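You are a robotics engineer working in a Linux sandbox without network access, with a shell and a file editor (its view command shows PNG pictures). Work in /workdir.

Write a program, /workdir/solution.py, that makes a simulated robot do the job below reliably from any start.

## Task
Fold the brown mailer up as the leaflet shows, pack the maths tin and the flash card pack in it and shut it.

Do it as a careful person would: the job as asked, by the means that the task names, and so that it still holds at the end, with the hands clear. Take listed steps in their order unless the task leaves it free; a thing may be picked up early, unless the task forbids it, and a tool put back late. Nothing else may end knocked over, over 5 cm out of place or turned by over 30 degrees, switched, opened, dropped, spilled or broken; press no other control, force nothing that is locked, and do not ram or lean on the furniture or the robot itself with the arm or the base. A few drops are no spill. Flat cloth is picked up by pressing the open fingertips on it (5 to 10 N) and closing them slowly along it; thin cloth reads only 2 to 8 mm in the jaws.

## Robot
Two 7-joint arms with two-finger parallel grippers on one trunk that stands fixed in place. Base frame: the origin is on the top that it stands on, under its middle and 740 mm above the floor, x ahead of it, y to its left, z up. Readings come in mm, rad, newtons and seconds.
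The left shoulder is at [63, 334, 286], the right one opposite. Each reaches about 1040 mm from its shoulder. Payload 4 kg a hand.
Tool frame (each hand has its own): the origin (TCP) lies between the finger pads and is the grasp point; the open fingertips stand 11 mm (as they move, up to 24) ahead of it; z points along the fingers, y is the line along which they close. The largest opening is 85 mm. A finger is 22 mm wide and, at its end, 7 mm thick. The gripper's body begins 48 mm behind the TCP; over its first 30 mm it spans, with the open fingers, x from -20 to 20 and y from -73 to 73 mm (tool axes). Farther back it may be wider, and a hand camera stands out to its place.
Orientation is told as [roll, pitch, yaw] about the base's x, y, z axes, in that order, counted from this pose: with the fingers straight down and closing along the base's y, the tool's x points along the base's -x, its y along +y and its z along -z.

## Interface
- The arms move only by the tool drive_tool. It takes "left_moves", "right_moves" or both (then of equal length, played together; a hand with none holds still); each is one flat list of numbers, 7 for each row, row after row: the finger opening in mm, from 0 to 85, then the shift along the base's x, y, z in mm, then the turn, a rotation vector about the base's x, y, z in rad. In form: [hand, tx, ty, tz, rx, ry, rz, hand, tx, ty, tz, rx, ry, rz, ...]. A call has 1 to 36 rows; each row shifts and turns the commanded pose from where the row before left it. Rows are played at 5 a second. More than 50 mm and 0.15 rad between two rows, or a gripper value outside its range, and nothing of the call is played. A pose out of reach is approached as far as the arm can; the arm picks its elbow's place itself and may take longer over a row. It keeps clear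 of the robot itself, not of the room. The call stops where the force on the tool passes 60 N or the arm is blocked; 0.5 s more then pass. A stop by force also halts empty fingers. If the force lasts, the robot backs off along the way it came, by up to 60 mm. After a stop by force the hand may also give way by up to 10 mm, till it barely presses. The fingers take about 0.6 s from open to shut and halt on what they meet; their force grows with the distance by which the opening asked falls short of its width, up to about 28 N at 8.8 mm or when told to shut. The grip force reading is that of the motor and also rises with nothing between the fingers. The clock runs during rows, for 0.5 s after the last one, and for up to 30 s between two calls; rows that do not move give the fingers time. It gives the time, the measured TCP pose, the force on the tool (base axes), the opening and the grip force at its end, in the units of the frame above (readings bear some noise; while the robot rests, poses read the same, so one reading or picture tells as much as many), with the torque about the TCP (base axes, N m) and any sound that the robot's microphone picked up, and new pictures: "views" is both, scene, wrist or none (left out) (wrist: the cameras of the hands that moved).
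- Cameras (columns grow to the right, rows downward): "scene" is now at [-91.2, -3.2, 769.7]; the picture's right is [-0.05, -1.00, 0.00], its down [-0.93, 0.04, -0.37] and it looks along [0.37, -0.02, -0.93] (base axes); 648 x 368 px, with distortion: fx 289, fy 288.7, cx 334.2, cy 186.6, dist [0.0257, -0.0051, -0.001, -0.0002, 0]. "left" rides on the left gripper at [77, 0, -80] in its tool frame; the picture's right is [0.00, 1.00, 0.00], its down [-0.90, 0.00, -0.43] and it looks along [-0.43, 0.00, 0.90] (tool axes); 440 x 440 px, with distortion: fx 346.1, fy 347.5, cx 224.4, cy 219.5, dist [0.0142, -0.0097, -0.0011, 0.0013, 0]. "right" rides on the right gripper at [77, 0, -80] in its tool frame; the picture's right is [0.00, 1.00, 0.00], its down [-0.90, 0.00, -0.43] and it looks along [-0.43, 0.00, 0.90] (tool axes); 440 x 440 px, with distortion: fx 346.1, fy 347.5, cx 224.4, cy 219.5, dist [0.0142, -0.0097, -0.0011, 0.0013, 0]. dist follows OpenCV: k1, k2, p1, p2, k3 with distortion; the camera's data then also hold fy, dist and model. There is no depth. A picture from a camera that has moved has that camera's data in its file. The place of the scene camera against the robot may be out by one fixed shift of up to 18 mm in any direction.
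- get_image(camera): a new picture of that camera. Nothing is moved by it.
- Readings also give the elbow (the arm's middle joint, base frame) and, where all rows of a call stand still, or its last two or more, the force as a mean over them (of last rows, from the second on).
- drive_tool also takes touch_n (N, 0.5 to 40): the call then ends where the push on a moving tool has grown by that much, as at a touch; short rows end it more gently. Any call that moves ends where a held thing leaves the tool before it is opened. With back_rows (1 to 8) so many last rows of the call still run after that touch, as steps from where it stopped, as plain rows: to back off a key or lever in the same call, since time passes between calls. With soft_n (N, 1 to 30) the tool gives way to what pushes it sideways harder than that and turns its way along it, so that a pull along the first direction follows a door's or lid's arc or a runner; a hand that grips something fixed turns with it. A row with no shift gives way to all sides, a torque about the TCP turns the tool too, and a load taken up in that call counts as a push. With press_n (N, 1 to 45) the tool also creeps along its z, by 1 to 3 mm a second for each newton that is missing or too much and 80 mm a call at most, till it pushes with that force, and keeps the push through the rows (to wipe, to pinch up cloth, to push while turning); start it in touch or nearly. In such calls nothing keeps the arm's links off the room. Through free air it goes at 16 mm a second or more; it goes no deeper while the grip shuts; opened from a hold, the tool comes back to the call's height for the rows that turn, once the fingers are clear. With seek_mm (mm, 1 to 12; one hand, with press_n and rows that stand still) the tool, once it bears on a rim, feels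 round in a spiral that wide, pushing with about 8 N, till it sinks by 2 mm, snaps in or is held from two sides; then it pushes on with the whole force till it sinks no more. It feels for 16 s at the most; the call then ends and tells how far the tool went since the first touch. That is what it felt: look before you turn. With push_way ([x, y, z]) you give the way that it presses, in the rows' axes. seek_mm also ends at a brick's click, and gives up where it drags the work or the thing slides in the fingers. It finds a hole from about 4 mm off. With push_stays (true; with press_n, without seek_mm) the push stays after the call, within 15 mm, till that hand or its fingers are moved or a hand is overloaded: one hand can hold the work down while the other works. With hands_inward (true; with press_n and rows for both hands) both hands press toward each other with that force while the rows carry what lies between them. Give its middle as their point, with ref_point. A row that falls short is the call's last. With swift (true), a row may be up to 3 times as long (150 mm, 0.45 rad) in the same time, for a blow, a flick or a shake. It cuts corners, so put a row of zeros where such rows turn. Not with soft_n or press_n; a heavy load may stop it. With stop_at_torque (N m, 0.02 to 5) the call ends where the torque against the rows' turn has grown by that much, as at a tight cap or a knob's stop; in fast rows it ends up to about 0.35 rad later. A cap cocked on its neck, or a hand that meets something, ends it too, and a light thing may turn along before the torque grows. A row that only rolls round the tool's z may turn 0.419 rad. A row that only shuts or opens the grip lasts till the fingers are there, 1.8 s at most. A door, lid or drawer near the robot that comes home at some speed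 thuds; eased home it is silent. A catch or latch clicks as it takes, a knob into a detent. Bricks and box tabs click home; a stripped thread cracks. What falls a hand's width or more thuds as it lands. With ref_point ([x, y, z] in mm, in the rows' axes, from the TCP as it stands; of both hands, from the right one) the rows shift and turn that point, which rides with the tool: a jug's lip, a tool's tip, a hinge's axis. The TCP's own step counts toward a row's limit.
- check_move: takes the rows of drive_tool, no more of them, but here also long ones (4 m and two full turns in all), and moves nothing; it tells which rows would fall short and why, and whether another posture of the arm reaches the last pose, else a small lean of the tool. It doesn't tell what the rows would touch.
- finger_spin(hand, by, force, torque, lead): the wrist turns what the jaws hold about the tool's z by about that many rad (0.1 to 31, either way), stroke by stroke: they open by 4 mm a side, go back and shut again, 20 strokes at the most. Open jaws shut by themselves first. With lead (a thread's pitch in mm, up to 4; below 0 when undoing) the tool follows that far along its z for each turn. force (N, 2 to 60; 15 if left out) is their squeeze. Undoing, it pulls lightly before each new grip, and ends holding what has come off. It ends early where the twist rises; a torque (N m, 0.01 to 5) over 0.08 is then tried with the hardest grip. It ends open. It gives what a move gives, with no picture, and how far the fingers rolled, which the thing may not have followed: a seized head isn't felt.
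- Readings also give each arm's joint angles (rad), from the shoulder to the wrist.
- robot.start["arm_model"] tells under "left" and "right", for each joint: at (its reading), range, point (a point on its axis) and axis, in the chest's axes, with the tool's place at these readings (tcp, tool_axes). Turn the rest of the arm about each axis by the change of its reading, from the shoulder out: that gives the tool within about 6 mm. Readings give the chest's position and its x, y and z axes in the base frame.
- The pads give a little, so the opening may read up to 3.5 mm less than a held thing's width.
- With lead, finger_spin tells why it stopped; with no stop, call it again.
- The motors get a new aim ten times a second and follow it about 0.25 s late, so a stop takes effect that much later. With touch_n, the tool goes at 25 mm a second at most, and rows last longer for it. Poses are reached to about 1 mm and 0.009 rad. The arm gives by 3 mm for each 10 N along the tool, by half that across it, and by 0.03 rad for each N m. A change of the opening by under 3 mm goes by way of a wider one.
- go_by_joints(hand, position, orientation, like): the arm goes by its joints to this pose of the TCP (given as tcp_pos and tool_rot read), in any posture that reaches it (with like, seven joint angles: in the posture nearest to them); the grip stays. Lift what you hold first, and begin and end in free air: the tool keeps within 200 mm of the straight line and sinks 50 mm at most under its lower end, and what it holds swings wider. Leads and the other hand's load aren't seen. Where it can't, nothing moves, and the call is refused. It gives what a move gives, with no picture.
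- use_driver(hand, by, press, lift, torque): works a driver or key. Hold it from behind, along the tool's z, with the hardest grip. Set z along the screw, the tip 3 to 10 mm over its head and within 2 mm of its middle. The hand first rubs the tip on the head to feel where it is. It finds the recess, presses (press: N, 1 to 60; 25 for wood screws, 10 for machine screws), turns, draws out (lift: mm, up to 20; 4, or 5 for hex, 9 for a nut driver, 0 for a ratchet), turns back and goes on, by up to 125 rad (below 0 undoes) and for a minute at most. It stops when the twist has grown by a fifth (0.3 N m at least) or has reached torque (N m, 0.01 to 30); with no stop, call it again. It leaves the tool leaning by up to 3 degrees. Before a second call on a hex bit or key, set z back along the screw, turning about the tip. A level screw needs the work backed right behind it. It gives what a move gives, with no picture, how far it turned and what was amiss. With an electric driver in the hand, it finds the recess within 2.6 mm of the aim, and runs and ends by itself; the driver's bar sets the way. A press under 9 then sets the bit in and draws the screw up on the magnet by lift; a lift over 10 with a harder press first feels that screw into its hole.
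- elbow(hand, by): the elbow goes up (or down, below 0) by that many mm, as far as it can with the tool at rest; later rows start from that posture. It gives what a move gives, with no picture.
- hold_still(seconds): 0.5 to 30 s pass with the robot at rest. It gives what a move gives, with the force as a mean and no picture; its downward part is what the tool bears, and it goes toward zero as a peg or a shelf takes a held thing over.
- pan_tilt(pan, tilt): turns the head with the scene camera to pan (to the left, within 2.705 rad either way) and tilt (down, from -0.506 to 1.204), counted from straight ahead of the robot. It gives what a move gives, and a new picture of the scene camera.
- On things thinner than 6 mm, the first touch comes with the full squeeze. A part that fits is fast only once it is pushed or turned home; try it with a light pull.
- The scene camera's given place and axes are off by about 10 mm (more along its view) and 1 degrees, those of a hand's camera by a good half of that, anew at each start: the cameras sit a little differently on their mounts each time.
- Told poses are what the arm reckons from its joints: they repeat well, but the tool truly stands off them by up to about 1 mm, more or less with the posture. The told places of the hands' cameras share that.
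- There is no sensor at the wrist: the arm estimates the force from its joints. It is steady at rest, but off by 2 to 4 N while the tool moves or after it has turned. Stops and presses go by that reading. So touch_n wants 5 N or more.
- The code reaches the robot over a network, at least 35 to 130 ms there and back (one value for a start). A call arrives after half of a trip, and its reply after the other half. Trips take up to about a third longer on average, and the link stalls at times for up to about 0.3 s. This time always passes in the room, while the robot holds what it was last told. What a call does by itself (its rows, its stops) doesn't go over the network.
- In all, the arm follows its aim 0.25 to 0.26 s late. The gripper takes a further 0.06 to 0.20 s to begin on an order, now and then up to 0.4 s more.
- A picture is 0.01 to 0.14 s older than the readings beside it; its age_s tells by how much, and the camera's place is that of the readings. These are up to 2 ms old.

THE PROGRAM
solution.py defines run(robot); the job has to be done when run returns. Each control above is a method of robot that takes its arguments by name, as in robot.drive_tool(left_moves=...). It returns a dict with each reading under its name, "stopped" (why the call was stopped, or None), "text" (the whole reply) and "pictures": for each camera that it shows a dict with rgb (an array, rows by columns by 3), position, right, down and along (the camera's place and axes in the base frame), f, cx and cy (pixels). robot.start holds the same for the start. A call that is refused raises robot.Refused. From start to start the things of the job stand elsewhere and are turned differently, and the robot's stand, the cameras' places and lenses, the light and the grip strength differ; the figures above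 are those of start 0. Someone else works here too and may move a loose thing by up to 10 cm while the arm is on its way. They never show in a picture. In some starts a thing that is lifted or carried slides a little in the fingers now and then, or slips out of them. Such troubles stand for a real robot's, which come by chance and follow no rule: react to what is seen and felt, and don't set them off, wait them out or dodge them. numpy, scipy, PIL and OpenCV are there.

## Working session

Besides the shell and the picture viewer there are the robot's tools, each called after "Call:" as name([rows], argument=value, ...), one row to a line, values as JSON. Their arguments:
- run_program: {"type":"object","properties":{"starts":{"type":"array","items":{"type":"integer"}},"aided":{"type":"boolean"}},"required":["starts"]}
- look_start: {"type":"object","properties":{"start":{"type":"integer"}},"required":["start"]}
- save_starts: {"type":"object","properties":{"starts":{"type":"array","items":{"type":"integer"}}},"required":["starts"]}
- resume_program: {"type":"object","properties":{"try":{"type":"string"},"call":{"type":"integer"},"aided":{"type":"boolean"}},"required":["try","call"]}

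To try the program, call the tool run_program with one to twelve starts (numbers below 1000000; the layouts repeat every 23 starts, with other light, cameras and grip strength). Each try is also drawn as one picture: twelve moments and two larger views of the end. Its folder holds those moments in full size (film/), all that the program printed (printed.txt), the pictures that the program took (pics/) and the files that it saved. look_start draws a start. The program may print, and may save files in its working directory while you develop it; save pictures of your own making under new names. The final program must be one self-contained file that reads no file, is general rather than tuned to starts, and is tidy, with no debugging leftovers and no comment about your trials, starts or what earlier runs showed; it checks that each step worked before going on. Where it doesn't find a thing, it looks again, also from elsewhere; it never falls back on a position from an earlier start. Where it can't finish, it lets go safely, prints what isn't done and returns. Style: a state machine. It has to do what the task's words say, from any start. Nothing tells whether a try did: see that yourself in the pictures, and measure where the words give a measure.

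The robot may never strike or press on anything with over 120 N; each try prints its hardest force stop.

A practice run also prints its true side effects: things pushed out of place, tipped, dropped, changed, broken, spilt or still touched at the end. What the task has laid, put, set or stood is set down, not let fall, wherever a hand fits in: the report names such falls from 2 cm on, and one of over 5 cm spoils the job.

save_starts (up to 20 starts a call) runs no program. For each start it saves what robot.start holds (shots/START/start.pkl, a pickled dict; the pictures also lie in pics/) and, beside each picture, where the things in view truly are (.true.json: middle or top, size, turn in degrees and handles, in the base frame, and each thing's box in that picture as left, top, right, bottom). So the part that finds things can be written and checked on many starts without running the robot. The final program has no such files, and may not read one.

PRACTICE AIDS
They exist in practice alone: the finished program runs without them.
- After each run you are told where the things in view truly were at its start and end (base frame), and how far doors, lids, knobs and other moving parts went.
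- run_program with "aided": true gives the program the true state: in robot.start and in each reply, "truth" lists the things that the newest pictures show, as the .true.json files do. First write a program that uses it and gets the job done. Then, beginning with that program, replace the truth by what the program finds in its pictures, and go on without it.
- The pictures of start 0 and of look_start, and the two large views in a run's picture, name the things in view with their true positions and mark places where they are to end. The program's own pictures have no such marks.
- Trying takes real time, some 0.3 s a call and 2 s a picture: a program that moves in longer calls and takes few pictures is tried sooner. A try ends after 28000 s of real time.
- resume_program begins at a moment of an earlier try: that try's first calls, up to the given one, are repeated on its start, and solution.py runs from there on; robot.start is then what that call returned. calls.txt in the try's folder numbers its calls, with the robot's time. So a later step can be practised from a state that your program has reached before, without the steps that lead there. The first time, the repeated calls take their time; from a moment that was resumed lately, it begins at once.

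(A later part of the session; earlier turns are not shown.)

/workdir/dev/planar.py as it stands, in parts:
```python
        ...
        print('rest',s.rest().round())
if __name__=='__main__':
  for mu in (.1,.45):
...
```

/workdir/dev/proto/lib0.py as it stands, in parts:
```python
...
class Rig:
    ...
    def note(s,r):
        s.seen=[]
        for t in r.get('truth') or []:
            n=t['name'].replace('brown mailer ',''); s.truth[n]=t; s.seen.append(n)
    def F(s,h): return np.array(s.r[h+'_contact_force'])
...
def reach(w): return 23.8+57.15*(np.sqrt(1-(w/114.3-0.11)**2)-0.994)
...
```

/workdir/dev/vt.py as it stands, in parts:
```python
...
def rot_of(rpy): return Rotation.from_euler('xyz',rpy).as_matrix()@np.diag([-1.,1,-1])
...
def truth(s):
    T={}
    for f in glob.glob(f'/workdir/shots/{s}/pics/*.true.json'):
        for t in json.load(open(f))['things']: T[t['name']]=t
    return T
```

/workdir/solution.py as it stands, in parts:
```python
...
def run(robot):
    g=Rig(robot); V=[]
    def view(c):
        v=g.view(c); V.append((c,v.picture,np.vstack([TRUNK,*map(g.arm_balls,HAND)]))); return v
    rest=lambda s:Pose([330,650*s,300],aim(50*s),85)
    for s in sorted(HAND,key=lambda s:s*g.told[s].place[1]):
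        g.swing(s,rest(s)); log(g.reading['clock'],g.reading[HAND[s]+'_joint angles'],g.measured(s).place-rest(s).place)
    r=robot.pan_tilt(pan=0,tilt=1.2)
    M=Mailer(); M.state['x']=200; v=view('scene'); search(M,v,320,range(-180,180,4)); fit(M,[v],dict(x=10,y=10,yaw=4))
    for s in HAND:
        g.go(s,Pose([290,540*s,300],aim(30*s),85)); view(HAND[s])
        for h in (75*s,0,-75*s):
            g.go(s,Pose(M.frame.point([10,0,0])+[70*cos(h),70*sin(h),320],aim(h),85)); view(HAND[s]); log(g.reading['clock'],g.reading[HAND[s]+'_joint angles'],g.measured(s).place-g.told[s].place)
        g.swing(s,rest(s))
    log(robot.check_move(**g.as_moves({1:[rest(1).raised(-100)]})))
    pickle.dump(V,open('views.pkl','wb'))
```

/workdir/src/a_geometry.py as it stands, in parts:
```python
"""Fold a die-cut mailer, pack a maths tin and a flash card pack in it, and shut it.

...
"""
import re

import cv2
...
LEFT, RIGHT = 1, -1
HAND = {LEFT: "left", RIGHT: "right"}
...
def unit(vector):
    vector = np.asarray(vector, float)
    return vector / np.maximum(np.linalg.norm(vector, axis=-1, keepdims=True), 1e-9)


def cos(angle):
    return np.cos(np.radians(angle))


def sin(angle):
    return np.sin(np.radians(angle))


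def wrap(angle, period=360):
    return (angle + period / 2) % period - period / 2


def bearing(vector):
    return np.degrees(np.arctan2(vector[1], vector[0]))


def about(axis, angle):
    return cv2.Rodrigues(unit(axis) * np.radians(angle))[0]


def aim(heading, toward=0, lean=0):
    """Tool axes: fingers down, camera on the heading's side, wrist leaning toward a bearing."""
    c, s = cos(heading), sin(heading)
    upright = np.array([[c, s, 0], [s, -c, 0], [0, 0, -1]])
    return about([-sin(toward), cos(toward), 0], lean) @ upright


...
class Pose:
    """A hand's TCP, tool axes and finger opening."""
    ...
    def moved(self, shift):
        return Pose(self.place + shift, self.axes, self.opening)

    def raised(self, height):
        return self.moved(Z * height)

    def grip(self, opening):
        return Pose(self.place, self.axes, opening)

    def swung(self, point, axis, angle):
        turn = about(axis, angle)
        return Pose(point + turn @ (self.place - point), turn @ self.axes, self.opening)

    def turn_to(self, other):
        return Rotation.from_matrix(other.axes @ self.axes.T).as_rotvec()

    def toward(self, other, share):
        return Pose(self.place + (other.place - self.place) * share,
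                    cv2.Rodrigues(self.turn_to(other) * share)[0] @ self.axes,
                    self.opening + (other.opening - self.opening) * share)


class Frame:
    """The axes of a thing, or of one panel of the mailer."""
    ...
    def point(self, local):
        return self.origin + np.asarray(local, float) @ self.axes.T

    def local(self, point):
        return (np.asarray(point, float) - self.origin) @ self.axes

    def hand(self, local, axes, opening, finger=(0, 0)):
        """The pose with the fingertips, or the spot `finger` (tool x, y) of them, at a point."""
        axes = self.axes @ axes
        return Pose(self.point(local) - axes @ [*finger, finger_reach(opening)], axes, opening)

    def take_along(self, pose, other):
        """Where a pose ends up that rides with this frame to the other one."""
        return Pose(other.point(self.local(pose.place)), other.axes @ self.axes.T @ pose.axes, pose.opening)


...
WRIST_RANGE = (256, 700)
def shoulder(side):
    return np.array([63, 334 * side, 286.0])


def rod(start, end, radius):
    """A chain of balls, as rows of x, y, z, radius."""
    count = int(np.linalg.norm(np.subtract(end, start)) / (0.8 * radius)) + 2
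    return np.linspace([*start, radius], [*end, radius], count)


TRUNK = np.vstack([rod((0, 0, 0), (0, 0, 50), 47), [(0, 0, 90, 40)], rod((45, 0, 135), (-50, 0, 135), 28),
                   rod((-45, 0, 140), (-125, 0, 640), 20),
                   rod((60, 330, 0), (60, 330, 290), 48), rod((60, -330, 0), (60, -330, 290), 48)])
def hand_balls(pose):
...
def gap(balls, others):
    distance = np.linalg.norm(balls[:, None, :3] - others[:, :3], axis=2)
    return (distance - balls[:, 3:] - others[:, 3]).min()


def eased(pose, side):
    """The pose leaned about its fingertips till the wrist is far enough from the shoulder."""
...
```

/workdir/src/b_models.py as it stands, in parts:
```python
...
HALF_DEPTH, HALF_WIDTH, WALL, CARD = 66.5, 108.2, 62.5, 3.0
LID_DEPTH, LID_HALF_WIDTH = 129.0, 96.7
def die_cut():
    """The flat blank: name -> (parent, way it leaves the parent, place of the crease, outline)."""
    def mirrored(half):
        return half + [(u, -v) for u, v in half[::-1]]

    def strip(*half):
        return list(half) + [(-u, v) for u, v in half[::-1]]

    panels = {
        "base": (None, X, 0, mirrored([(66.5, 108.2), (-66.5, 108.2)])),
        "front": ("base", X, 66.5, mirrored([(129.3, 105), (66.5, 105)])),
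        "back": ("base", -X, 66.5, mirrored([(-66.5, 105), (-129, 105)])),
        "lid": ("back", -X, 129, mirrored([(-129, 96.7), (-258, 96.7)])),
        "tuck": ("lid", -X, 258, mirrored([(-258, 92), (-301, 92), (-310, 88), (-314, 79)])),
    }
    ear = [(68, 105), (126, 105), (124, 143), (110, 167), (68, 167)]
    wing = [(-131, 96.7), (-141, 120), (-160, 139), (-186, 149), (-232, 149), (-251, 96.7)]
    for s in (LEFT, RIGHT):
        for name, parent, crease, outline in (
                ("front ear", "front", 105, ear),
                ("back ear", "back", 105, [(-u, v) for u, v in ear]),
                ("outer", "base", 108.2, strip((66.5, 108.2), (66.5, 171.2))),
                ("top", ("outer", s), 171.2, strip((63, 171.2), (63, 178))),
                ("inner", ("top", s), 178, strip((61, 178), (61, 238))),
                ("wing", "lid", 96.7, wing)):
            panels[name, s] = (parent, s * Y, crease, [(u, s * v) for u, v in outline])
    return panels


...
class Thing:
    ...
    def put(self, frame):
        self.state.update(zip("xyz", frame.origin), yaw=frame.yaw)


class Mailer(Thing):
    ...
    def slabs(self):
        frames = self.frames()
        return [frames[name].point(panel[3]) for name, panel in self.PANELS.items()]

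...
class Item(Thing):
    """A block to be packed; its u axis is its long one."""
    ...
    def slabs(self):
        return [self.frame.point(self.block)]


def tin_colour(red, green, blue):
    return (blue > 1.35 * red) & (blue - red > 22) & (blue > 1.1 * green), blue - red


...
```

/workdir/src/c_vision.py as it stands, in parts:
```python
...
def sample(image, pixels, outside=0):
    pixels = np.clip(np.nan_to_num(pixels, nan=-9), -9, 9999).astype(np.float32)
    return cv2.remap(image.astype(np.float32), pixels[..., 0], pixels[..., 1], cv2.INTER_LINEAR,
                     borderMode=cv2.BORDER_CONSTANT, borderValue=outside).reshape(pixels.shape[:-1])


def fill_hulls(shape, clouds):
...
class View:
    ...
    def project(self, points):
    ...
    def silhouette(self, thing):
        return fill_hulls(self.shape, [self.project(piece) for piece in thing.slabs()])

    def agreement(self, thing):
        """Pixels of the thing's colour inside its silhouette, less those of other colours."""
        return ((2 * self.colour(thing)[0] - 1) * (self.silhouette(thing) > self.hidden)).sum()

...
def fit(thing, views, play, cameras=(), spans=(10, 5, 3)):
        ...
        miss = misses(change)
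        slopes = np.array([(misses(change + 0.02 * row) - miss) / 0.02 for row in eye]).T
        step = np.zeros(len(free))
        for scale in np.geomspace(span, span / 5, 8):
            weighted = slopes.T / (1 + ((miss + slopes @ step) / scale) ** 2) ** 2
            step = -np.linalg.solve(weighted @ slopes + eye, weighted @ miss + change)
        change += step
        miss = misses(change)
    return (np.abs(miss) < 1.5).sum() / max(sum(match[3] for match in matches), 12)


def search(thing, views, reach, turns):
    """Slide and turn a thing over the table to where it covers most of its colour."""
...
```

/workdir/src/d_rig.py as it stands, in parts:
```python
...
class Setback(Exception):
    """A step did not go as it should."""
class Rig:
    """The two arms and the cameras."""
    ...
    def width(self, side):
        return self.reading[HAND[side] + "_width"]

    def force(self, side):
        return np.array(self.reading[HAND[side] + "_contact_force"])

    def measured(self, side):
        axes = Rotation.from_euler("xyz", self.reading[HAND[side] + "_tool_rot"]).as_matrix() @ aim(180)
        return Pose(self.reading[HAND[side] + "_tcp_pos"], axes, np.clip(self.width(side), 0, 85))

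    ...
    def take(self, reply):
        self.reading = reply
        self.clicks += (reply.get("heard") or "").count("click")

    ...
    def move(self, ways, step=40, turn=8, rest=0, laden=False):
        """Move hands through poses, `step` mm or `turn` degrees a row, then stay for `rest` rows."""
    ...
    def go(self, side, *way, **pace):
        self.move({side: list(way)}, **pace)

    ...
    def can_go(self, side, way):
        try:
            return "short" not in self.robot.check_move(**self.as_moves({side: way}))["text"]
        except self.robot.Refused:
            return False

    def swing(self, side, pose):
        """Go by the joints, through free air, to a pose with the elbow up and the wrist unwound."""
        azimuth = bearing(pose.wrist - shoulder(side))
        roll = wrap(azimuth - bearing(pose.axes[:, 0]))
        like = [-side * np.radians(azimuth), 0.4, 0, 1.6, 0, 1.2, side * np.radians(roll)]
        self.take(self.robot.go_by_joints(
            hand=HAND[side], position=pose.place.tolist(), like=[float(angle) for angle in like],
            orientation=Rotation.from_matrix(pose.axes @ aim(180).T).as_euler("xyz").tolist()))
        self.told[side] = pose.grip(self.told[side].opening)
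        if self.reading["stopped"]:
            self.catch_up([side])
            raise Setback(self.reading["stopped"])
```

View /workdir/pics/a.png

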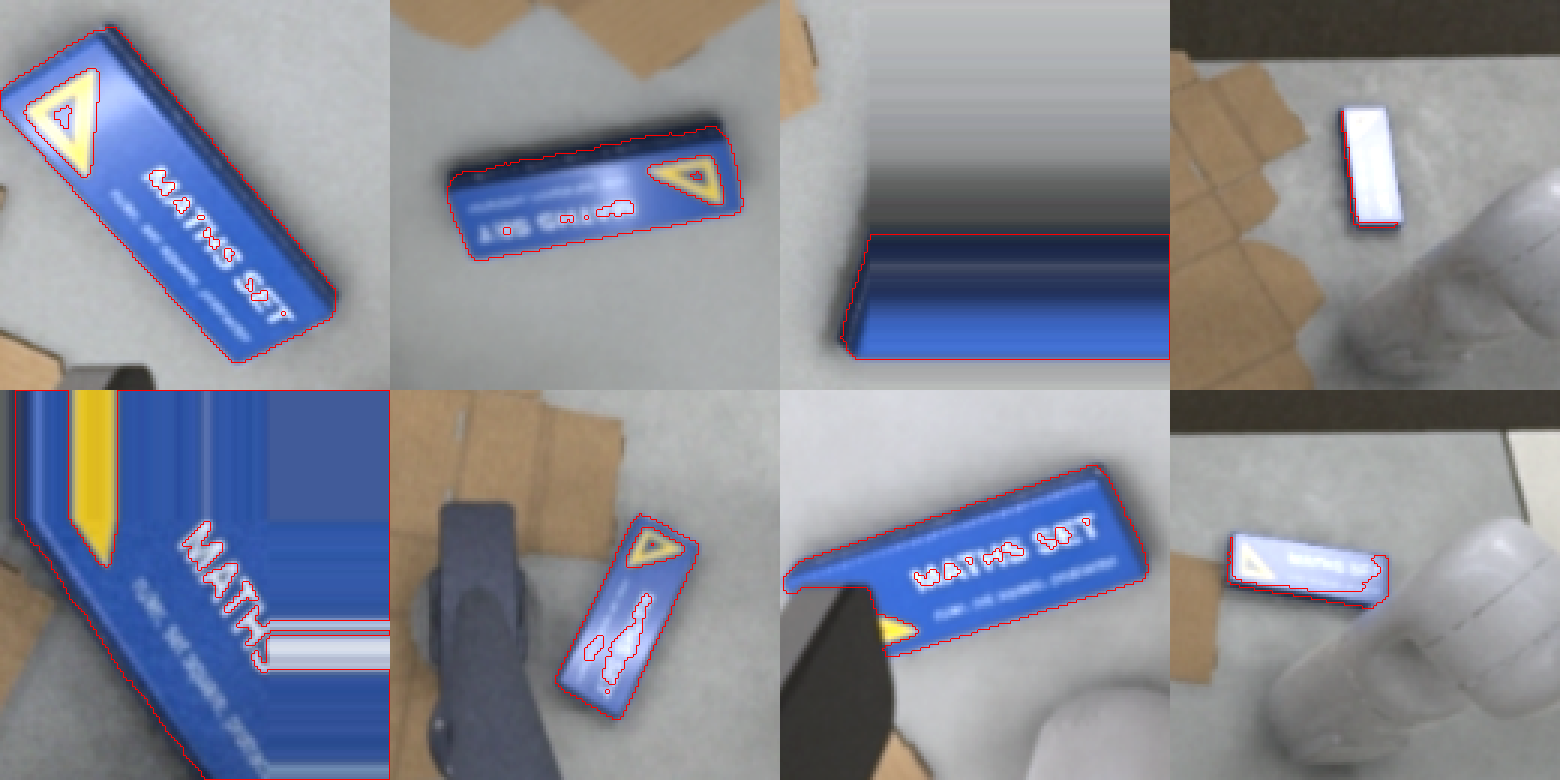

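```bash
cd /workdir/src; grep "^[0-9]* [0-9][0-9] " ../runs/036*/log.txt | sed 's/(.*|/|/' ; python3 - <<'E'
s=open('b_models.py').read()
a=s.index('def tin_colour')
s=s[:a]+'''def solid(mask):
    """A colour's patches with their print and glare filled in, sharp and smoothed."""
    patches = cv2.findContours(mask.astype(np.uint8), cv2.RETR_EXTERNAL, cv2.CHAIN_APPROX_SIMPLE)[0]
    filled = np.zeros(mask.shape, np.float32)
    for patch in patches:
        if cv2.contourArea(patch) > 20:
            cv2.fillConvexPoly(filled, cv2.convexHull(patch), 1)
    return filled, 100 * cv2.blur(filled, (3, 3))


def tin_colour(red, green, blue):
    return solid((blue > np.minimum(1.45 * red + 4, red + 35)) & (blue > 1.1 * green))


def pack_colour(red, green, blue):
    return solid(green > 1.15 * np.maximum(red, blue) + 3)
'''
open('b_models.py','w').write(s)
s=open('d_rig.py').read()
s=s.replace('''return "short" not in self.robot''','''return "every row is in reach" in self.robot''')
s=s.replace('''        roll = wrap(azimuth - bearing(pose.axes[:, 0]))
        like = [-side * np.radians(azimuth), 0.4, 0, 1.6, 0, 1.2, side * np.radians(roll)]''','''        like = [-side * np.radians(azimuth), 0.4, 0, 1.6, 0, 1.2, -side * np.radians(wrist_roll(pose, side))]''')
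open('d_rig.py','w').write(s)
s=open('a_geometry.py').read()
s+='''

def wrist_roll(pose, side):
    """How far the hand's camera is turned from pointing away from the shoulder."""
    return wrap(bearing(pose.axes[:, 0]) - bearing(pose.wrist - shoulder(side)))
'''
s=s.replace('''    def take_along(''','''    def toward(self, other, share, turn=None):
        """The level frame part of the way to another."""
        x, y, z = self.origin + (other.origin - self.origin) * share
        return Frame.level(x, y, self.yaw + (wrap(other.yaw - self.yaw) if turn is None else turn) * share, z)

    def take_along(''')
open('a_geometry.py','w').write(s)
E
cat > e_planning.py <<'E'


# ---------------------------------------------------------------- finding room and ways for the items

class Table:
    """A map of the bare part of the work top, in cells of 5 mm."""
    CELLS = np.stack([*np.meshgrid(np.arange(0, 600, 5), np.arange(-700, 700, 5)), np.zeros((280, 120))], axis=-1)

    def __init__(self, views, things):
        votes = known = 0
        for view in views:
            green = view.rgb[..., 1]
            grey = (np.abs(np.log(view.rgb / green[..., None])).max(axis=2) < 0.085) & (view.hidden == 0)
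            bare = grey & (green > 0.55 * np.percentile(green * grey, 90))
            pixels = view.project(self.CELLS)
            votes += sample((2.0 * bare - 1) * (1 - view.hidden), pixels)
            known += sum(sample(view.silhouette(thing), pixels) for thing in things)
        bare = cv2.morphologyEx(np.uint8(votes > 0), cv2.MORPH_OPEN, np.ones((5, 5)))
        self.edge = np.percentile((bare * self.CELLS[..., 0])[60:-60].max(axis=1), 75)
        self.bare = (bare | cv2.dilate(np.uint8(known > 0), np.ones((9, 9)))) & (self.CELLS[..., 0] < self.edge)

    def footprint(self, slabs, margin):
        cells = fill_hulls(self.bare.shape, [(piece - self.CELLS[0, 0])[..., :2] / 5 for piece in slabs])
        return cv2.dilate(cells, cv2.getStructuringElement(cv2.MORPH_ELLIPSE, (margin // 5 * 2 + 1,) * 2))

    def spots(self, item, taken):
        """Free places for an item, the nearest first."""
        room = cv2.distanceTransform(np.uint8(self.bare > taken), cv2.DIST_L2, 5) * 5
        spots = []
        for place in self.CELLS[::4, ::4][room[::4, ::4] > 38]:
            for yaw in range(0, 360, 30):
                spot = Frame.level(*place[:2], yaw)
                spine = spot.point(np.outer([-1, 0, 1], X) * (item.size[0] / 2 - 20))
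                if sample(room, (spine - self.CELLS[0, 0])[None, :, :2] / 5).min() > 38:
                    spots.append(spot)
        here = item.frame
        return sorted(spots, key=lambda spot: np.linalg.norm(spot.origin - here.origin)
                      + abs(spot.origin[1]) + abs(wrap(spot.yaw - here.yaw)) / 3)


class Hold:
    """A way to hold an item across its width. A positive lean lowers the hand's camera."""
    OPEN = 78

    def __init__(self, item, side, heading, lean):
        self.item, self.side, self.heading, self.lean = item, side, heading, lean
        self.fits_box = -30 <= lean <= item.packing_lean

    @classmethod
    def all(cls, item):
        near = LEFT if item.state["y"] > 0 else RIGHT
        return [cls(item, side, heading, lean) for side in (near, -near)
                for lean in (0, 8, -8, 16, -16, 23, -23, 30, -30, 38, -38, -46, -54) for heading in (0, 180)]

    def at(self, frame, opening=OPEN):
        return frame.hand([0, 0, 4 + 11 * abs(sin(self.lean))], aim(self.heading, self.heading, self.lean),
                          self.item.size[1]).grip(opening)

    def approach(self, frame):
        pose = self.at(frame)
        return [eased(pose.raised(height).moved(-back * pose.axes[:, 2]), self.side)
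                for height, back in ((130, 80), (30, 80), (30, 0))]

    def allows(self, pose, obstacles):
        arm = pose.wrist - shoulder(self.side)
        if not WRIST_RANGE[0] <= np.linalg.norm(arm) <= WRIST_RANGE[1] or abs(wrist_roll(pose, self.side)) > 155:
            return False
        balls = hand_balls(pose)
        return (balls[:, 0] - balls[:, 3]).min() > -75 and gap(balls, obstacles) > 8

    def carry(self, stops, obstacles):
        """The hand's poses that take the item through the frames `stops`, or None if it can't."""
        way = []
        for a, b in zip(stops, stops[1:]):
            first, last = (bearing(pose.wrist - shoulder(self.side)) + wrist_roll(pose, self.side)
                           for pose in (self.at(a), self.at(b)))
            for share in np.linspace(0, 1, 7):
                frame = a.toward(b, share, last - first)
                level = self.at(frame, self.item.size[1] - 14)
                pose = eased(level, self.side)
                load = rod(*frame.point(np.outer([-1, 1], X) * (self.item.size[0] / 2 - 22)), 28)
                if (np.linalg.norm(level.turn_to(pose)) > 0.27 or gap(load, TRUNK) < 0
                        or not self.allows(pose, obstacles)):
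                    return None
                way.append(pose)
        return way


def lifted(frame, height):
    return Frame([*frame.origin[:2], height], frame.axes)
E
cat > f_job.py <<'E'


# ---------------------------------------------------------------- hand poses on the mailer

def rest_pose(side):
    return Pose([330, 650 * side, 280], aim(50 * side), 85)


def ready_pose(side):
    """Clear of the mailer, with the hand's camera on it."""
    return Pose([390, 220 * side, 210], aim(55 * side, 55 * side, 30), 85)


def with_front(box, pose, angle):
    """A pose that rides with the front wall as that is raised by an angle."""
    return pose.swung(box.point([HALF_DEPTH, 0, CARD / 2]), box.axes[:, 1], -angle)


def front_pinch(box, side, angle, opening, height=33):
    v, lean = (70, 0) if side == LEFT else (-75, 8)
    return with_front(box, box.hand([HALF_DEPTH, v, height], aim(-90, -90, lean), opening), angle - 90)


def tipped(box, pose, side, angle):
    """A pose that rides with the blank as one side of it is lifted off the table."""
    return pose.swung(box.point([0, -240 * side, 0]), box.axes[:, 0], side * angle)


def side_grip(box, side, out, z, lean, opening):
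    """Fingers closing across a side wall, the inner one `out` mm outside its crease."""
    return box.hand([0, side * (HALF_WIDTH + out), z], aim(0, 90 * side, lean), opening, (0, side * opening / 2))


def lid_frame(box, back=85, fold=0):
    """On the lid's crease: x out of the lid's inner face, z along the lid."""
    return Frame(box.point([-HALF_DEPTH - WALL * cos(back), 0, CARD / 2 + WALL * sin(back)]),
                 box.axes @ about(Y, back - 90 + fold))


def wing_grip(lid, side, ahead, out, opening, along=72):
    """Fingers closing across a folded wing, the inner one `out` mm outside its crease."""
    return eased(lid.hand([ahead, side * (LID_HALF_WIDTH + out), along], aim(90 * side, 90 * side, 45),
                          opening, (0, side * opening / 2)), side)


def corner_grip(box, fold, opening, lean, tuck=103):
    """Open fingers astride the tuck flap's crease, one on the lid and one on the flap."""
    lid = lid_frame(Frame.level(0, 0, 0), 88, fold)
    along_lid = lid.axes[:, 2]
    along_tuck = about(Y, tuck) @ along_lid
    corner = lid.point([0, 0, LID_DEPTH]) + 2 * unit(along_lid - along_tuck)
    on_lid, on_tuck = np.linalg.lstsq(np.array([along_lid, along_tuck]).T, opening * about(Y, lean) @ X, rcond=None)[0]
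    return box.hand(corner + (on_tuck * along_tuck - on_lid * along_lid) / 2, aim(90, 0, lean), opening)


# Where the mailer stands for each step (x, y, yaw), so that both hands reach it.
STATIONS = {
    "back": (268, 4, 55), "handover": (240, 0, 0),
    ("ears", RIGHT): (250, -10, 30), ("ears", LEFT): (255, 10, -25),
    ("roll", RIGHT): (230, -10, 15), ("roll", LEFT): (230, 10, -15),
    ("wing", RIGHT): (240, 0, 35), ("wing", LEFT): (240, 0, -35),
}


def require(condition, problem):
    if not condition:
        raise Setback(problem)


# ---------------------------------------------------------------- the job

class Job:
    """The steps of the job, and what is known of the things."""

    def __init__(self, robot):
        self.rig, self.mailer, self.table = Rig(robot), Mailer(), None
        self.tin = Item("maths tin", (150, 54, 17), tin_colour, packing_lean=8)
        self.cards = Item("flash card pack", (90, 56, 18), pack_colour, packing_lean=16)
        self.items = (self.tin, self.cards)
        self.folds = {name: 0 for name in Mailer.PANELS if name != "base"}
        self.holder = None  # the hand that has the front wall

    # ---- looking

    def views(self, *sides):
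        return [self.rig.view(name) for name in ("scene", *(HAND[side] for side in sides))]

    def look(self, *sides, check=()):
        """Find the mailer. The folds in `check` may stand at any angle, the others near those in `folds`."""
        mailer, views = self.mailer, self.views(*sides)

        def settle(start):
            mailer.put(start)
            mailer.state.update(self.folds)
            play = {"x": 8, "y": 8, "yaw": 3, **{name: 5 if angle else 1.5 for name, angle in self.folds.items()}}
            return fit(mailer, views, play, spans=(24, 12, 6, 4, 3))

        expected = mailer.frame
        share = settle(expected)
        if share < 0.6:
            mailer.put(expected)
            mailer.state.update(self.folds)
            search(mailer, views[:1], 160, range(-60, 61, 4))
            share = settle(mailer.frame)
        for name in check:
            def score(angle):
                mailer.state[name] = angle
                return sum(view.agreement(mailer) for view in views) - 2 * abs(angle - self.folds[name])

            best = max([mailer.state[name], *range(0, 121, 10)], key=score)
            mailer.state[name] = best
            if abs(best - self.folds[name]) > 12:
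                self.folds[name] = best
                share = settle(mailer.frame)
        require(share > 0.45, "the mailer is not to be seen in the shape that it should have")
        return mailer.frame

    def find(self, item):
        """Look for an item all over the table, from more places for as long as it isn't found."""
        rig = self.rig
        for x, y, heading in ((330, 330, 0), (200, 620, 60), (300, 60, -20), (480, 500, 0)):
            views = []
            for side in HAND:
                rig.swing(side, Pose([x, y * side, 330], aim(heading * side), 85))
                views.append(rig.view(HAND[side]))
                rig.swing(side, rest_pose(side))
            if self.spot(item, views + self.views(), 700):
                return
        raise Setback(f"the {item.name} is not to be found")

    @staticmethod
    def spot(item, views, reach):
        """Place an item by the views; tells whether they show it."""
        start = item.frame
        search(item, views, reach, range(-90, 90, 15))
        search(item, views, 40, range(-90, 90, 6))
        share = fit(item, views, {"x": 6, "y": 6, "yaw": 6}, spans=(20, 10, 6, 6))
        seen = share > 0.4 and max(view.agreement(item) for view in views) > 400
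        item.state["yaw"] = start.yaw + wrap(item.state["yaw"] - start.yaw, 180)
        if not seen:
            item.put(start)
        return seen

    # ---- moving the hands and the mailer

    def stand_ready(self, *sides):
        rig = self.rig
        for side in sides:
            pose = ready_pose(side)
            if rig.told[side].place[2] < 200:
                rig.go(side, pose)
            posture = rig.reading[HAND[side] + "_joint angles"]
            if abs(posture[2]) > 0.4 or np.linalg.norm(rig.told[side].place - pose.place) > 1:
                rig.swing(side, pose)
            if rig.told[side].opening < 85:
                rig.grip(side, 85)

    def let_go(self):
        """Open both hands and draw them back out of the work."""
        rig = self.rig
        if self.holder:
            self.holder, self.folds["front"] = None, 48
        for side in HAND:
            pose = rig.told[side].grip(min(max(rig.width(side), 0) + 25, 85))
            back = eased(pose.moved(-90 * pose.axes[:, 2]), side)
            for way in ([pose] * 3, [back], [eased(back.raised(max(280 - back.place[2], 0)), side)]):
                try:
                    rig.go(side, *way, step=20)
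                except (Setback, rig.robot.Refused):
                    continue

    def station(self, name):
        x, y, yaw = STATIONS[name]
        return Frame.level(x if name == "back" else np.clip(self.table.edge - 70, x - 25, x), y, yaw)

    def slide(self, side, name):
        """Slide the mailer to a station with the hand that holds it."""
        box, goal = self.mailer.frame, self.station(name)
        way = [box.take_along(self.rig.told[side], box.toward(goal, share)) for share in (0.25, 0.5, 0.75, 1)]
        self.rig.go(side, *way, step=25, turn=6)
        self.mailer.put(goal)
        require(self.rig.width(side) > 1.2, "the mailer has slipped out of the fingers")

    def hold_front(self, side, name):
        """Have the mailer at a station, its front wall upright between one hand's fingers."""
        rig = self.rig
        if self.holder == side:
            self.slide(side, name)
            return self.look(-side)
        box, other = self.mailer.frame, self.holder
        angle = 90 if other else self.folds["front"]
        rig.go(side, front_pinch(box, side, angle, 46, 110))
        box = self.look()
        rig.go(side, front_pinch(box, side, angle, 46, 90), front_pinch(box, side, angle, 46),
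               front_pinch(box, side, angle, 0), step=20, rest=3)
        require(1.2 < rig.width(side) < 7, "the front wall is not between the fingers")
        self.holder = side
        if other:
            rig.grip(other, 40)
            rig.go(other, rig.told[other].raised(90))
            self.stand_ready(other)
        leaning = max(angle, 62)  # upright, the wrist could come too near the shoulder on the way
        rig.go(side, front_pinch(box, side, leaning, 0))
        self.slide(side, name)
        box = self.mailer.frame
        rig.go(side, front_pinch(box, side, (leaning + 90) / 2, 0), front_pinch(box, side, 90, 0),
               front_pinch(box, side, 90, 0, 30), step=20)
        self.folds["front"] = 90
        return self.look(-side)

    # ---- the steps

    def survey(self):
        """Find the things, and learn from the flat blank how the cameras really sit."""
        rig, mailer = self.rig, self.mailer
        for side in sorted(HAND, key=lambda s: s * rig.told[s].place[1]):
            rig.swing(side, rest_pose(side))
        rig.take(rig.robot.pan_tilt(pan=0, tilt=1.2))
        views = self.views()
        mailer.put(Frame.level(220, 0, 0))
        search(mailer, views, 400, range(-180, 180, 4))
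        require(fit(mailer, views, {"x": 10, "y": 10, "yaw": 4}) > 0.2, "the mailer is not to be found")
        for side in HAND:
            for heading in (70 * side, 0, -70 * side):
                above = mailer.frame.point([10, 0, 320]) + 70 * about(Z, heading) @ X
                rig.swing(side, Pose(above, aim(heading), 85))
                views.append(rig.view(HAND[side]))
            rig.swing(side, Pose([290, 520 * side, 300], aim(30 * side), 85))
            views.append(rig.view(HAND[side]))
            rig.swing(side, rest_pose(side))
        share = fit(mailer, views, {"x": 25, "y": 25, "yaw": 4}, rig.cameras.values(), spans=(40, 20, 10, 5, 3, 3))
        require(share > 0.72, "the pictures of the blank do not agree")
        for item in self.items:
            item.put(Frame.level(220, 0, 0))
            if not self.spot(item, views, 700):
                self.find(item)
        self.table = Table(views, [mailer, *self.items])

    def clear_room(self):
        """Set the items aside where the blank and the fingers would sweep them along."""
        blank, swept = Mailer(), []
        stops = [self.mailer.frame, self.station("back"), self.station(("ears", LEFT))]
        for a, b in zip(stops, stops[1:]):
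            for share in np.linspace(0, 1, 20):
                blank.put(a.toward(b, share))
                swept += blank.slabs()
        for side in HAND:
            swept.append(self.station(("ears", side)).point([(-20, 0, 0), (20, 0, 0), (0, 295 * side, 0)]))
        for item, other in (self.items, self.items[::-1]):
            if (self.table.footprint(item.slabs(), 0) & self.table.footprint(swept, 10)).any():
                taken = self.table.footprint(swept, 20) | self.table.footprint(other.slabs(), 40)
                self.shift(item, lambda: self.way_aside(item, taken, TRUNK))

    def raise_front(self):
        """One hand holds the base down; the other scoops the front wall up with its fingertips."""
        rig = self.rig
        self.stand_ready(LEFT, RIGHT)
        box = self.look(LEFT, RIGHT, check=["front"])
        if self.folds["front"] > 20:
            return
        side = LEFT if box.origin[1] > -10 else RIGHT

        def press(z):
            return eased(box.hand([-5, -30 * side, z], aim(-90 * side, -90 * side, 14), 0), -side)

        def scoop(finger, out, z, yaw, roll, lean):
            axes = about(Z, -side * yaw) @ about(Y, lean) @ about(X, -side * roll) @ aim(0)
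            return box.hand([HALF_DEPTH + out, side * (12 - 33.5 * finger), z], axes, 60, (-11, 33.5 * side * finger))

        def arc(angle, radius=52):
            return scoop(-1, radius * cos(angle), radius * sin(angle), 0, 0, 35)

        rig.go(-side, press(100), press(12))
        before, box = box, self.look()
        require(np.linalg.norm(box.origin - before.origin) < 15, "the mailer has been moved")
        rig.go(-side, press(-3), step=4, rest=2)
        rig.go(side, scoop(1, 72, 80, 4, -0.7, -1))
        box = self.look(side)
        # The first finger wedges the edge up, so that the second gets under it.
        rig.go(side, *(scoop(1, 72, z, 4, -0.7, -1) for z in (30, 6)))
        rig.go(side, *(scoop(1, out, -1.2, 4, -0.7, -1) for out in (70, 56.5)), step=3, rest=1)
        rig.go(side, scoop(1, 56, 4.5, 4, 4.5, -1), scoop(1, 56, 5, 0, 4.7, -1),
               scoop(-1, 56, -0.5, -4, 4.7, 0),
               *(scoop(-1, 54, 22 * sin(lean) - 0.5, -4, 4.7, lean) for lean in (8, 16, 25, 33)), step=2, turn=2.3)
        rig.go(side, scoop(-1, 52, 16, -4, 4.7, 35), arc(30), step=3, turn=3)
        rig.go(side, *map(arc, (45, 60, 75, 90, 102, 80, 60, 45, 35)), arc(30, 90), arc(50, 150), step=12)
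        rig.go(-side, press(110))
        self.stand_ready(LEFT, RIGHT)
        self.folds["front"] = 46
        self.look(LEFT, RIGHT, check=["front"])
        require(self.folds["front"] > 20, "the front wall has stayed flat")

    def raise_back(self):
        """The right hand gets under the lid and creases the back wall well past upright."""
        rig = self.rig
        self.stand_ready(RIGHT)
        box = self.hold_front(LEFT, "back")
        held, flat = rig.told[LEFT], self.folds["back"] < 20

        def under(angle, radius, v, lean):
            place = [-HALF_DEPTH - radius * cos(angle) - 8 * sin(angle), v, radius * sin(angle) + 3 - 5 * cos(angle)]
            return eased(box.hand(place, aim(50, -130, lean), 0), RIGHT)

        def outside(lean, distance, ahead, z):
            pose = under(0, 170, -75, lean)
            return pose.moved(distance * about(Z, box.yaw - 130) @ X + [ahead, 0, z - pose.place[2]])

        rig.move({LEFT: [tipped(box, held, RIGHT, 11 * flat)],
                  RIGHT: [outside(68, 60, 60, 100), outside(68, 55, 0, 36)]}, turn=7)
        rig.go(RIGHT, outside(68, 0, 0, 36), step=15)
        if flat:
            def press(z):
                return box.hand([20, 40, z], aim(-90, 0, 12), 0)

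            free = with_front(box, held, -40).grip(50)
            rig.go(LEFT, held, with_front(box, held, -20), free.grip(0), free, free, free.moved(-60 * free.axes[:, 2]),
                   step=20, turn=6)
            self.holder, self.folds["front"] = None, 48
            rig.go(LEFT, press(90), press(20))
            rig.go(LEFT, press(-3), step=5)
            rig.go(RIGHT, under(30, 170, -75, 68), under(60, 170, -70, 66), under(90, 160, -55, 60), step=20)
            rig.go(RIGHT, under(60, 170, -70, 66), under(25, 170, -75, 68), step=25)
            rig.go(LEFT, press(90))
            self.folds["back"] = 33
            self.look(check=["back"])
            require(self.folds["back"] >= 20, "the back wall has stayed flat")
            box = self.hold_front(LEFT, "back")
            held = rig.told[LEFT]
        rig.go(RIGHT, under(60, 150, -70, 66), under(80, 110, -45, 60), under(95, 52, 0, 56), step=20)
        # The left hand leans the front wall out of the lid's way and back.
        for stroke, rest in ((((115, 50, 30), (140, 36, 48)), 20),
                             (((120, 48, 35), (100, 56, 15), (80, 62, 0), (62, 66, 0)), 0)):
            rig.move({LEFT: [with_front(box, held, -away) for _, _, away in stroke],
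                      RIGHT: [under(angle, 52, 0, lean) for angle, lean, _ in stroke]}, step=10, turn=6, rest=rest)
        self.folds["back"] = 68
        rig.go(RIGHT, box.hand([-150, -200, 60], aim(50, -130, 65), 0),
               box.hand([-100, -280, 160], aim(0, -105, 30), 0))
        self.stand_ready(RIGHT)
        self.look(RIGHT, check=["back"])
        require(self.mailer.state["back"] > 55, "the back wall has sprung back")

    def fold_ears(self, side):
        """Push both ears of one side in past square with the shut fingers."""
        rig = self.rig
        if self.holder == side:
            self.slide(side, "handover")
        box = self.hold_front(-side, ("ears", side))
        ears = {("front ear", side): HALF_DEPTH, ("back ear", side): -75}
        for name, u in ears.items():
            def push(angle, radius=42, above=0):
                swivel = np.clip((angle - 30) / 60, 0, 1) * (u < 0)  # keeps the hand off the lid's wing
                heading = side * (90 - 45 * swivel)
                place = [u - np.sign(u) * radius * sin(angle), side * (101 + radius * cos(angle)),
                         28 + 1.2 * (abs(u) - HALF_DEPTH) * max(sin(angle), 0) + above]
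                return eased(box.hand(place, aim(heading, heading, 38 - 12 * swivel), 0), side)

            if self.folds[name] < 65:
                rig.go(side, push(-25, 110, 50), push(-30, 80), push(-45))
                rig.go(side, *map(push, (0, 30, 60, 90, 115, 135)), step=12, rest=9)
                self.folds[name] = 82
                rig.go(side, *map(push, (115, 90, 60, 35)), push(30, 90), step=15)
        rig.go(side, eased(box.hand([30, 230 * side, 110], aim(90 * side, 90 * side, 30), 0), side))
        self.stand_ready(side)
        self.look(side, check=ears)
        require(min(self.folds[name] for name in ears) >= 65, "an ear has sprung back")

    def raise_side(self, side):
        """Tip the mailer, get the shut fingers under one side flap and crease it upward."""
        rig, wall = self.rig, ("outer", side)
        box = self.mailer.frame if self.holder == -side else self.hold_front(-side, ("ears", side))
        held = rig.told[-side]

        def under(out, z):
            return eased(box.hand([0, side * (HALF_WIDTH + out), z], aim(90 * side, 90 * side, 42), 0), side)

        def arc(angle, radius=102):
            return under(radius * cos(angle), radius * sin(angle))

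        rig.go(side, under(170, 70))
        rig.move({-side: [tipped(box, held, side, 8)], side: [under(165, 10)]}, turn=3.5)
        rig.go(side, under(106, 10), step=15)
        rig.go(-side, held, step=15, turn=3)
        rig.go(side, *map(arc, (20, 40, 60, 80)), step=15, rest=6)
        self.folds[wall] = 38
        rig.go(side, arc(60), arc(35), arc(25, 160), under(165, 140), step=20)
        self.stand_ready(side)
        self.look(side, check=[wall])
        require(self.folds[wall] > 25, "a side wall has stayed flat")

    def roll(self, side, box):
        """Stand a side wall up, wipe the inner wall over the ears and squeeze the three together."""
        rig = self.rig

        def way(*points):
            return [side_grip(box, side, *point) for point in points]

        rig.go(side, *(eased(pose, side) for pose in way((150, 130, 25, 50), (140, 50, 25, 50))))
        rig.go(side, *(eased(pose, side) for pose in way((100, 60, 25, 50), (70, 88, 25, 50), (40, 106, 25, 50),
                                                         (10, 112, 25, 50))), step=15)
        rig.go(side, *way((-12, 104, 25, 50), (-28, 90, 22, 50), (-38, 68, 18, 48), (-36, 52, 12, 42),
                          (-33, 36, 6, 37), (-28, 17, 0, 31)), step=6, turn=4)
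        for pose in way((-20, 18, 0, 22), (-13, 19, 0, 14), (-4, 20, 0, 0), (-4, 20, 4, 0), (-4, 20, -3, 0),
                        (-4, 18, 0, 0)):
            rig.go(side, pose, step=4, rest=2)
        require(6 < rig.width(side) < 13, "an inner wall has not come down over the ears")
        self.folds.update({"front": 86, "back": 85, ("outer", side): 90, ("top", side): 82, ("inner", side): 98,
                           ("front ear", side): 90, ("back ear", side): 90})

    def roll_right(self):
        """The left hand keeps the front and back walls upright by their ears; the right one rolls."""
        rig = self.rig
        box = self.hold_front(RIGHT, ("roll", RIGHT))

        def on_ears(u, z):
            return box.hand([u, 108, z], aim(90), 85)

        rig.go(LEFT, on_ears(30, 170), on_ears(-4, 140), on_ears(-6, 80))
        rig.go(LEFT, on_ears(-6, 66), on_ears(0, 63), on_ears(8, 58), on_ears(8, 54), step=3)
        self.folds["back"] = 85
        self.look(check=["back"])
        require(self.mailer.state["back"] > 78, "the back wall is not held upright")
        rig.grip(RIGHT, 40)
        rig.go(RIGHT, rig.told[RIGHT].raised(100), box.hand([40, -200, 170], aim(-45), 50))
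        self.roll(RIGHT, box)
        self.holder = None
        rig.go(LEFT, on_ears(8, 120), on_ears(40, 170))
        self.stand_ready(LEFT)

    def roll_left(self):
        """The right hand holds the finished wall; the left one rolls."""
        rig = self.rig
        if rig.told[RIGHT].opening > 0:
            box = self.mailer.frame
            rig.go(RIGHT, side_grip(box, RIGHT, -24, 130, 0, 40))
            rig.go(RIGHT, side_grip(box, RIGHT, -24, 20, 0, 40), side_grip(box, RIGHT, -4, 20, 0, 0), step=15, rest=3)
        self.slide(RIGHT, ("roll", LEFT))
        self.roll(LEFT, self.look(LEFT))
        rig.move({side: [pose.grip(35)] * 3 + [pose.grip(35).raised(90)] for side, pose in rig.told.items()})

    def seat_tabs(self):
        """Press on both wall tops till the four tabs have clicked into their slots."""
        rig = self.rig
        for u, z in ((5, 62), (-25, 61), (25, 61)):
            box = self.look()
            for heights, step in (([95, 75], 40), ([z], 4), ([95], 20)):
                rig.move({side: [box.hand([u, 103 * side, height], aim(0), 0) for height in heights]
                          for side in HAND}, step=step)
            if rig.clicks >= 4:
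                break
        self.stand_ready(LEFT, RIGHT)
        walls = [("outer", side) for side in HAND]
        self.look(LEFT, RIGHT, check=walls)
        require(min(self.folds[wall] for wall in walls) >= 80, "a side wall has come undone")

    def obstacles(self, item, side, fixed):
        """What a hand has to keep clear of, with the other arm at rest."""
        other, idle = self.cards if item is self.tin else self.tin, rest_pose(-side)
        elbow = shoulder(-side) + 420 * unit(unit((idle.wrist - shoulder(-side)) * [1, 1, 0]) + 3 * Z)
        ends = other.frame.point(np.outer([-1, 1], X) * (other.size[0] / 2 - 22) - 8 * Z)
        return np.vstack([fixed, rod(shoulder(-side), elbow, 70), hand_balls(idle), rod(*ends, 28)])

    def holds(self, item, fixed):
        around = {side: self.obstacles(item, side, fixed) for side in HAND}
        return [hold for hold in Hold.all(item)
                if all(hold.allows(pose, around[hold.side]) for pose in [hold.at(item.frame),
                                                                         *hold.approach(item.frame)[1:]])]

    def way_aside(self, item, taken, fixed):
        """Ways to a free spot, first to those from which the item can go straight into the box."""
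        holds, spots = self.holds(item, fixed), self.table.spots(item, taken)
        packing = [hold for hold in Hold.all(item) if hold.fits_box and hold.lean >= 0]
        around = {side: self.obstacles(item, side, fixed) for side in HAND}

        def handy(spot):
            return any(np.linalg.norm(pose.wrist - shoulder(hold.side)) > WRIST_RANGE[0] + 8
                       and hold.allows(pose, around[hold.side])
                       for hold in packing if hold.side * spot.origin[1] > 0 for pose in [hold.at(spot)])

        for choice in (filter(handy, spots), spots):
            for spot in choice:
                for hold in holds:
                    if hold.allows(hold.at(spot), around[hold.side]):
                        yield hold, hold.carry([lifted(item.frame, 35), lifted(spot, 35)], around[hold.side]), spot

    def way_in(self, item, level):
        """Ways into the box, over a side wall; failing those, to a handier spot."""
        box, walls = self.mailer.frame, np.vstack([TRUNK] + [
            rod(a, b, 12) for piece in self.mailer.slabs() for a, b in zip(piece[0], np.roll(piece[0], 1, axis=0))])
        beside = box.point([60, 170 * np.sign(box.local(item.frame.origin)[1]), 0])
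        for hold in self.holds(item, walls):
            if hold.fits_box:
                yaw = box.yaw - 90 * hold.side - hold.heading
                stops = [Frame.level(*place[:2], yaw, 85) for place in (beside, box.point([12, 0, 0]))]
                height = 35 if np.linalg.norm(item.frame.origin - box.origin) > 330 else 85
                yield (hold, hold.carry([lifted(item.frame, height), *stops], TRUNK),
                       Frame.level(*box.point([2, 0, 0])[:2], yaw, level))
        other = self.cards if item is self.tin else self.tin
        yield from self.way_aside(item, self.table.footprint(self.mailer.slabs() + other.slabs(), 30), walls)

    def shift(self, item, ways):
        """Pick an item up and set it down, by the first of `ways()` that the arm can go."""
        rig = self.rig
        for _ in range(4):
            hold, way, goal = self.hover(item, ways())
            side, planned = hold.side, item.frame
            if not self.spot(item, self.views(side), 140):
                self.leave(side)
                self.find(item)
            elif np.linalg.norm(item.frame.origin - planned.origin) < 10 and abs(item.state["yaw"] - planned.yaw) < 6:
                break
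            else:
                self.leave(side)
        else:
            raise Setback(f"the {item.name} is not where it was seen")
        grasp = hold.at(item.frame)
        rig.go(side, hold.approach(item.frame)[-1], grasp, grasp.grip(way[0].opening), step=20, rest=3)
        require(abs(rig.width(side) - item.size[1]) < 6, f"the {item.name} is not between the fingers")
        rig.go(side, *way, step=25, laden=True)
        require(abs(rig.width(side) - item.size[1]) < 6, f"the {item.name} has slipped out of the fingers")
        down = hold.at(goal, way[0].opening)
        rig.go(side, down.raised(12), step=20, laden=True)
        rig.go(side, down, step=5, laden=True)
        item.put(goal)
        rig.grip(side, item.size[1] + 14)
        rig.go(side, rig.told[side].raised(40), eased(rig.told[side].raised(120), side), step=25)
        seen = self.spot(item, [rig.view(HAND[side])], 60)
        self.leave(side)
        require(seen, f"the {item.name} is not where it was set down")

    def hover(self, item, ways):
        """Bring a hand over an item, for the first way that proves to be in reach."""
        rig = self.rig
        for hold, way, goal in itertools.islice((choice for choice in ways if choice[1]), 12):
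            high, near, low = hold.approach(item.frame)
            try:
                rig.swing(-hold.side, rest_pose(-hold.side))
                rig.swing(hold.side, high)
            except rig.robot.Refused:
                continue
            if rig.can_go(hold.side, [near, low, hold.at(item.frame), *way, hold.at(goal)]):
                rig.go(hold.side, near)
                return hold, way, goal
        raise Setback(f"no hand can move the {item.name}")

    def leave(self, side):
        pose = self.rig.told[side]
        self.rig.go(side, eased(pose.moved([40, 0, max(260 - pose.place[2], 0)]), side).grip(85))

    def in_box(self, item):
        corners = self.mailer.frame.local(item.slabs()[0].reshape(-1, 3))
        return (np.abs(corners[:, :2]) < (52, 88)).all()

    def pack(self, item):
        """Lay the tin on the floor of the box and the cards on the tin."""
        level = CARD if item is self.tin else CARD + self.tin.size[2]
        for _ in range(3):
            self.look()
            self.shift(item, lambda: self.way_in(item, level))
            if self.in_box(item):
                return
        raise Setback(f"the {item.name} is not in the box")

    def fold_wing(self, side):
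        """One hand holds the lid by its tuck flap; the other wipes a wing round and squeezes it flat."""
        rig = self.rig
        self.stand_ready(LEFT, RIGHT)
        lid = lid_frame(self.look(LEFT, RIGHT))

        def on_tuck(along, opening):
            return lid.hand([0, -5 * side, along], aim(90 * side), opening)

        rig.go(-side, on_tuck(250, 50).moved([130, -80 * side, 0]), on_tuck(215, 50), on_tuck(140, 50),
               on_tuck(140, 0), rest=3)
        self.slide(-side, ("wing", side))
        lid = lid_frame(self.look(side))

        def way(*points):
            return [wing_grip(lid, side, *point) for point in points]

        rig.go(side, *way((20, 100, 48, 110), (-25, 90, 48, 90), (-25, 33, 48)))
        rig.go(side, *way((10, 31, 48), (28, 19, 48), (38, 0, 48), (36, -15, 42), (28, -25, 33), (16, -28, 21)), step=5)
        rig.go(side, *way((1.5, -28, 0)), step=6, rest=30)
        require(5 < rig.width(side) < 12, "a wing has not come round")
        self.folds["wing", side] = 101
        if side == LEFT:
            self.fold_tuck(lid)
        rig.go(side, *way((20, -26, 26), (36, -15, 44), (38, 20, 48), (38, 80, 48, 110)), step=15)
        if side == RIGHT:
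            rig.grip(LEFT, 50)
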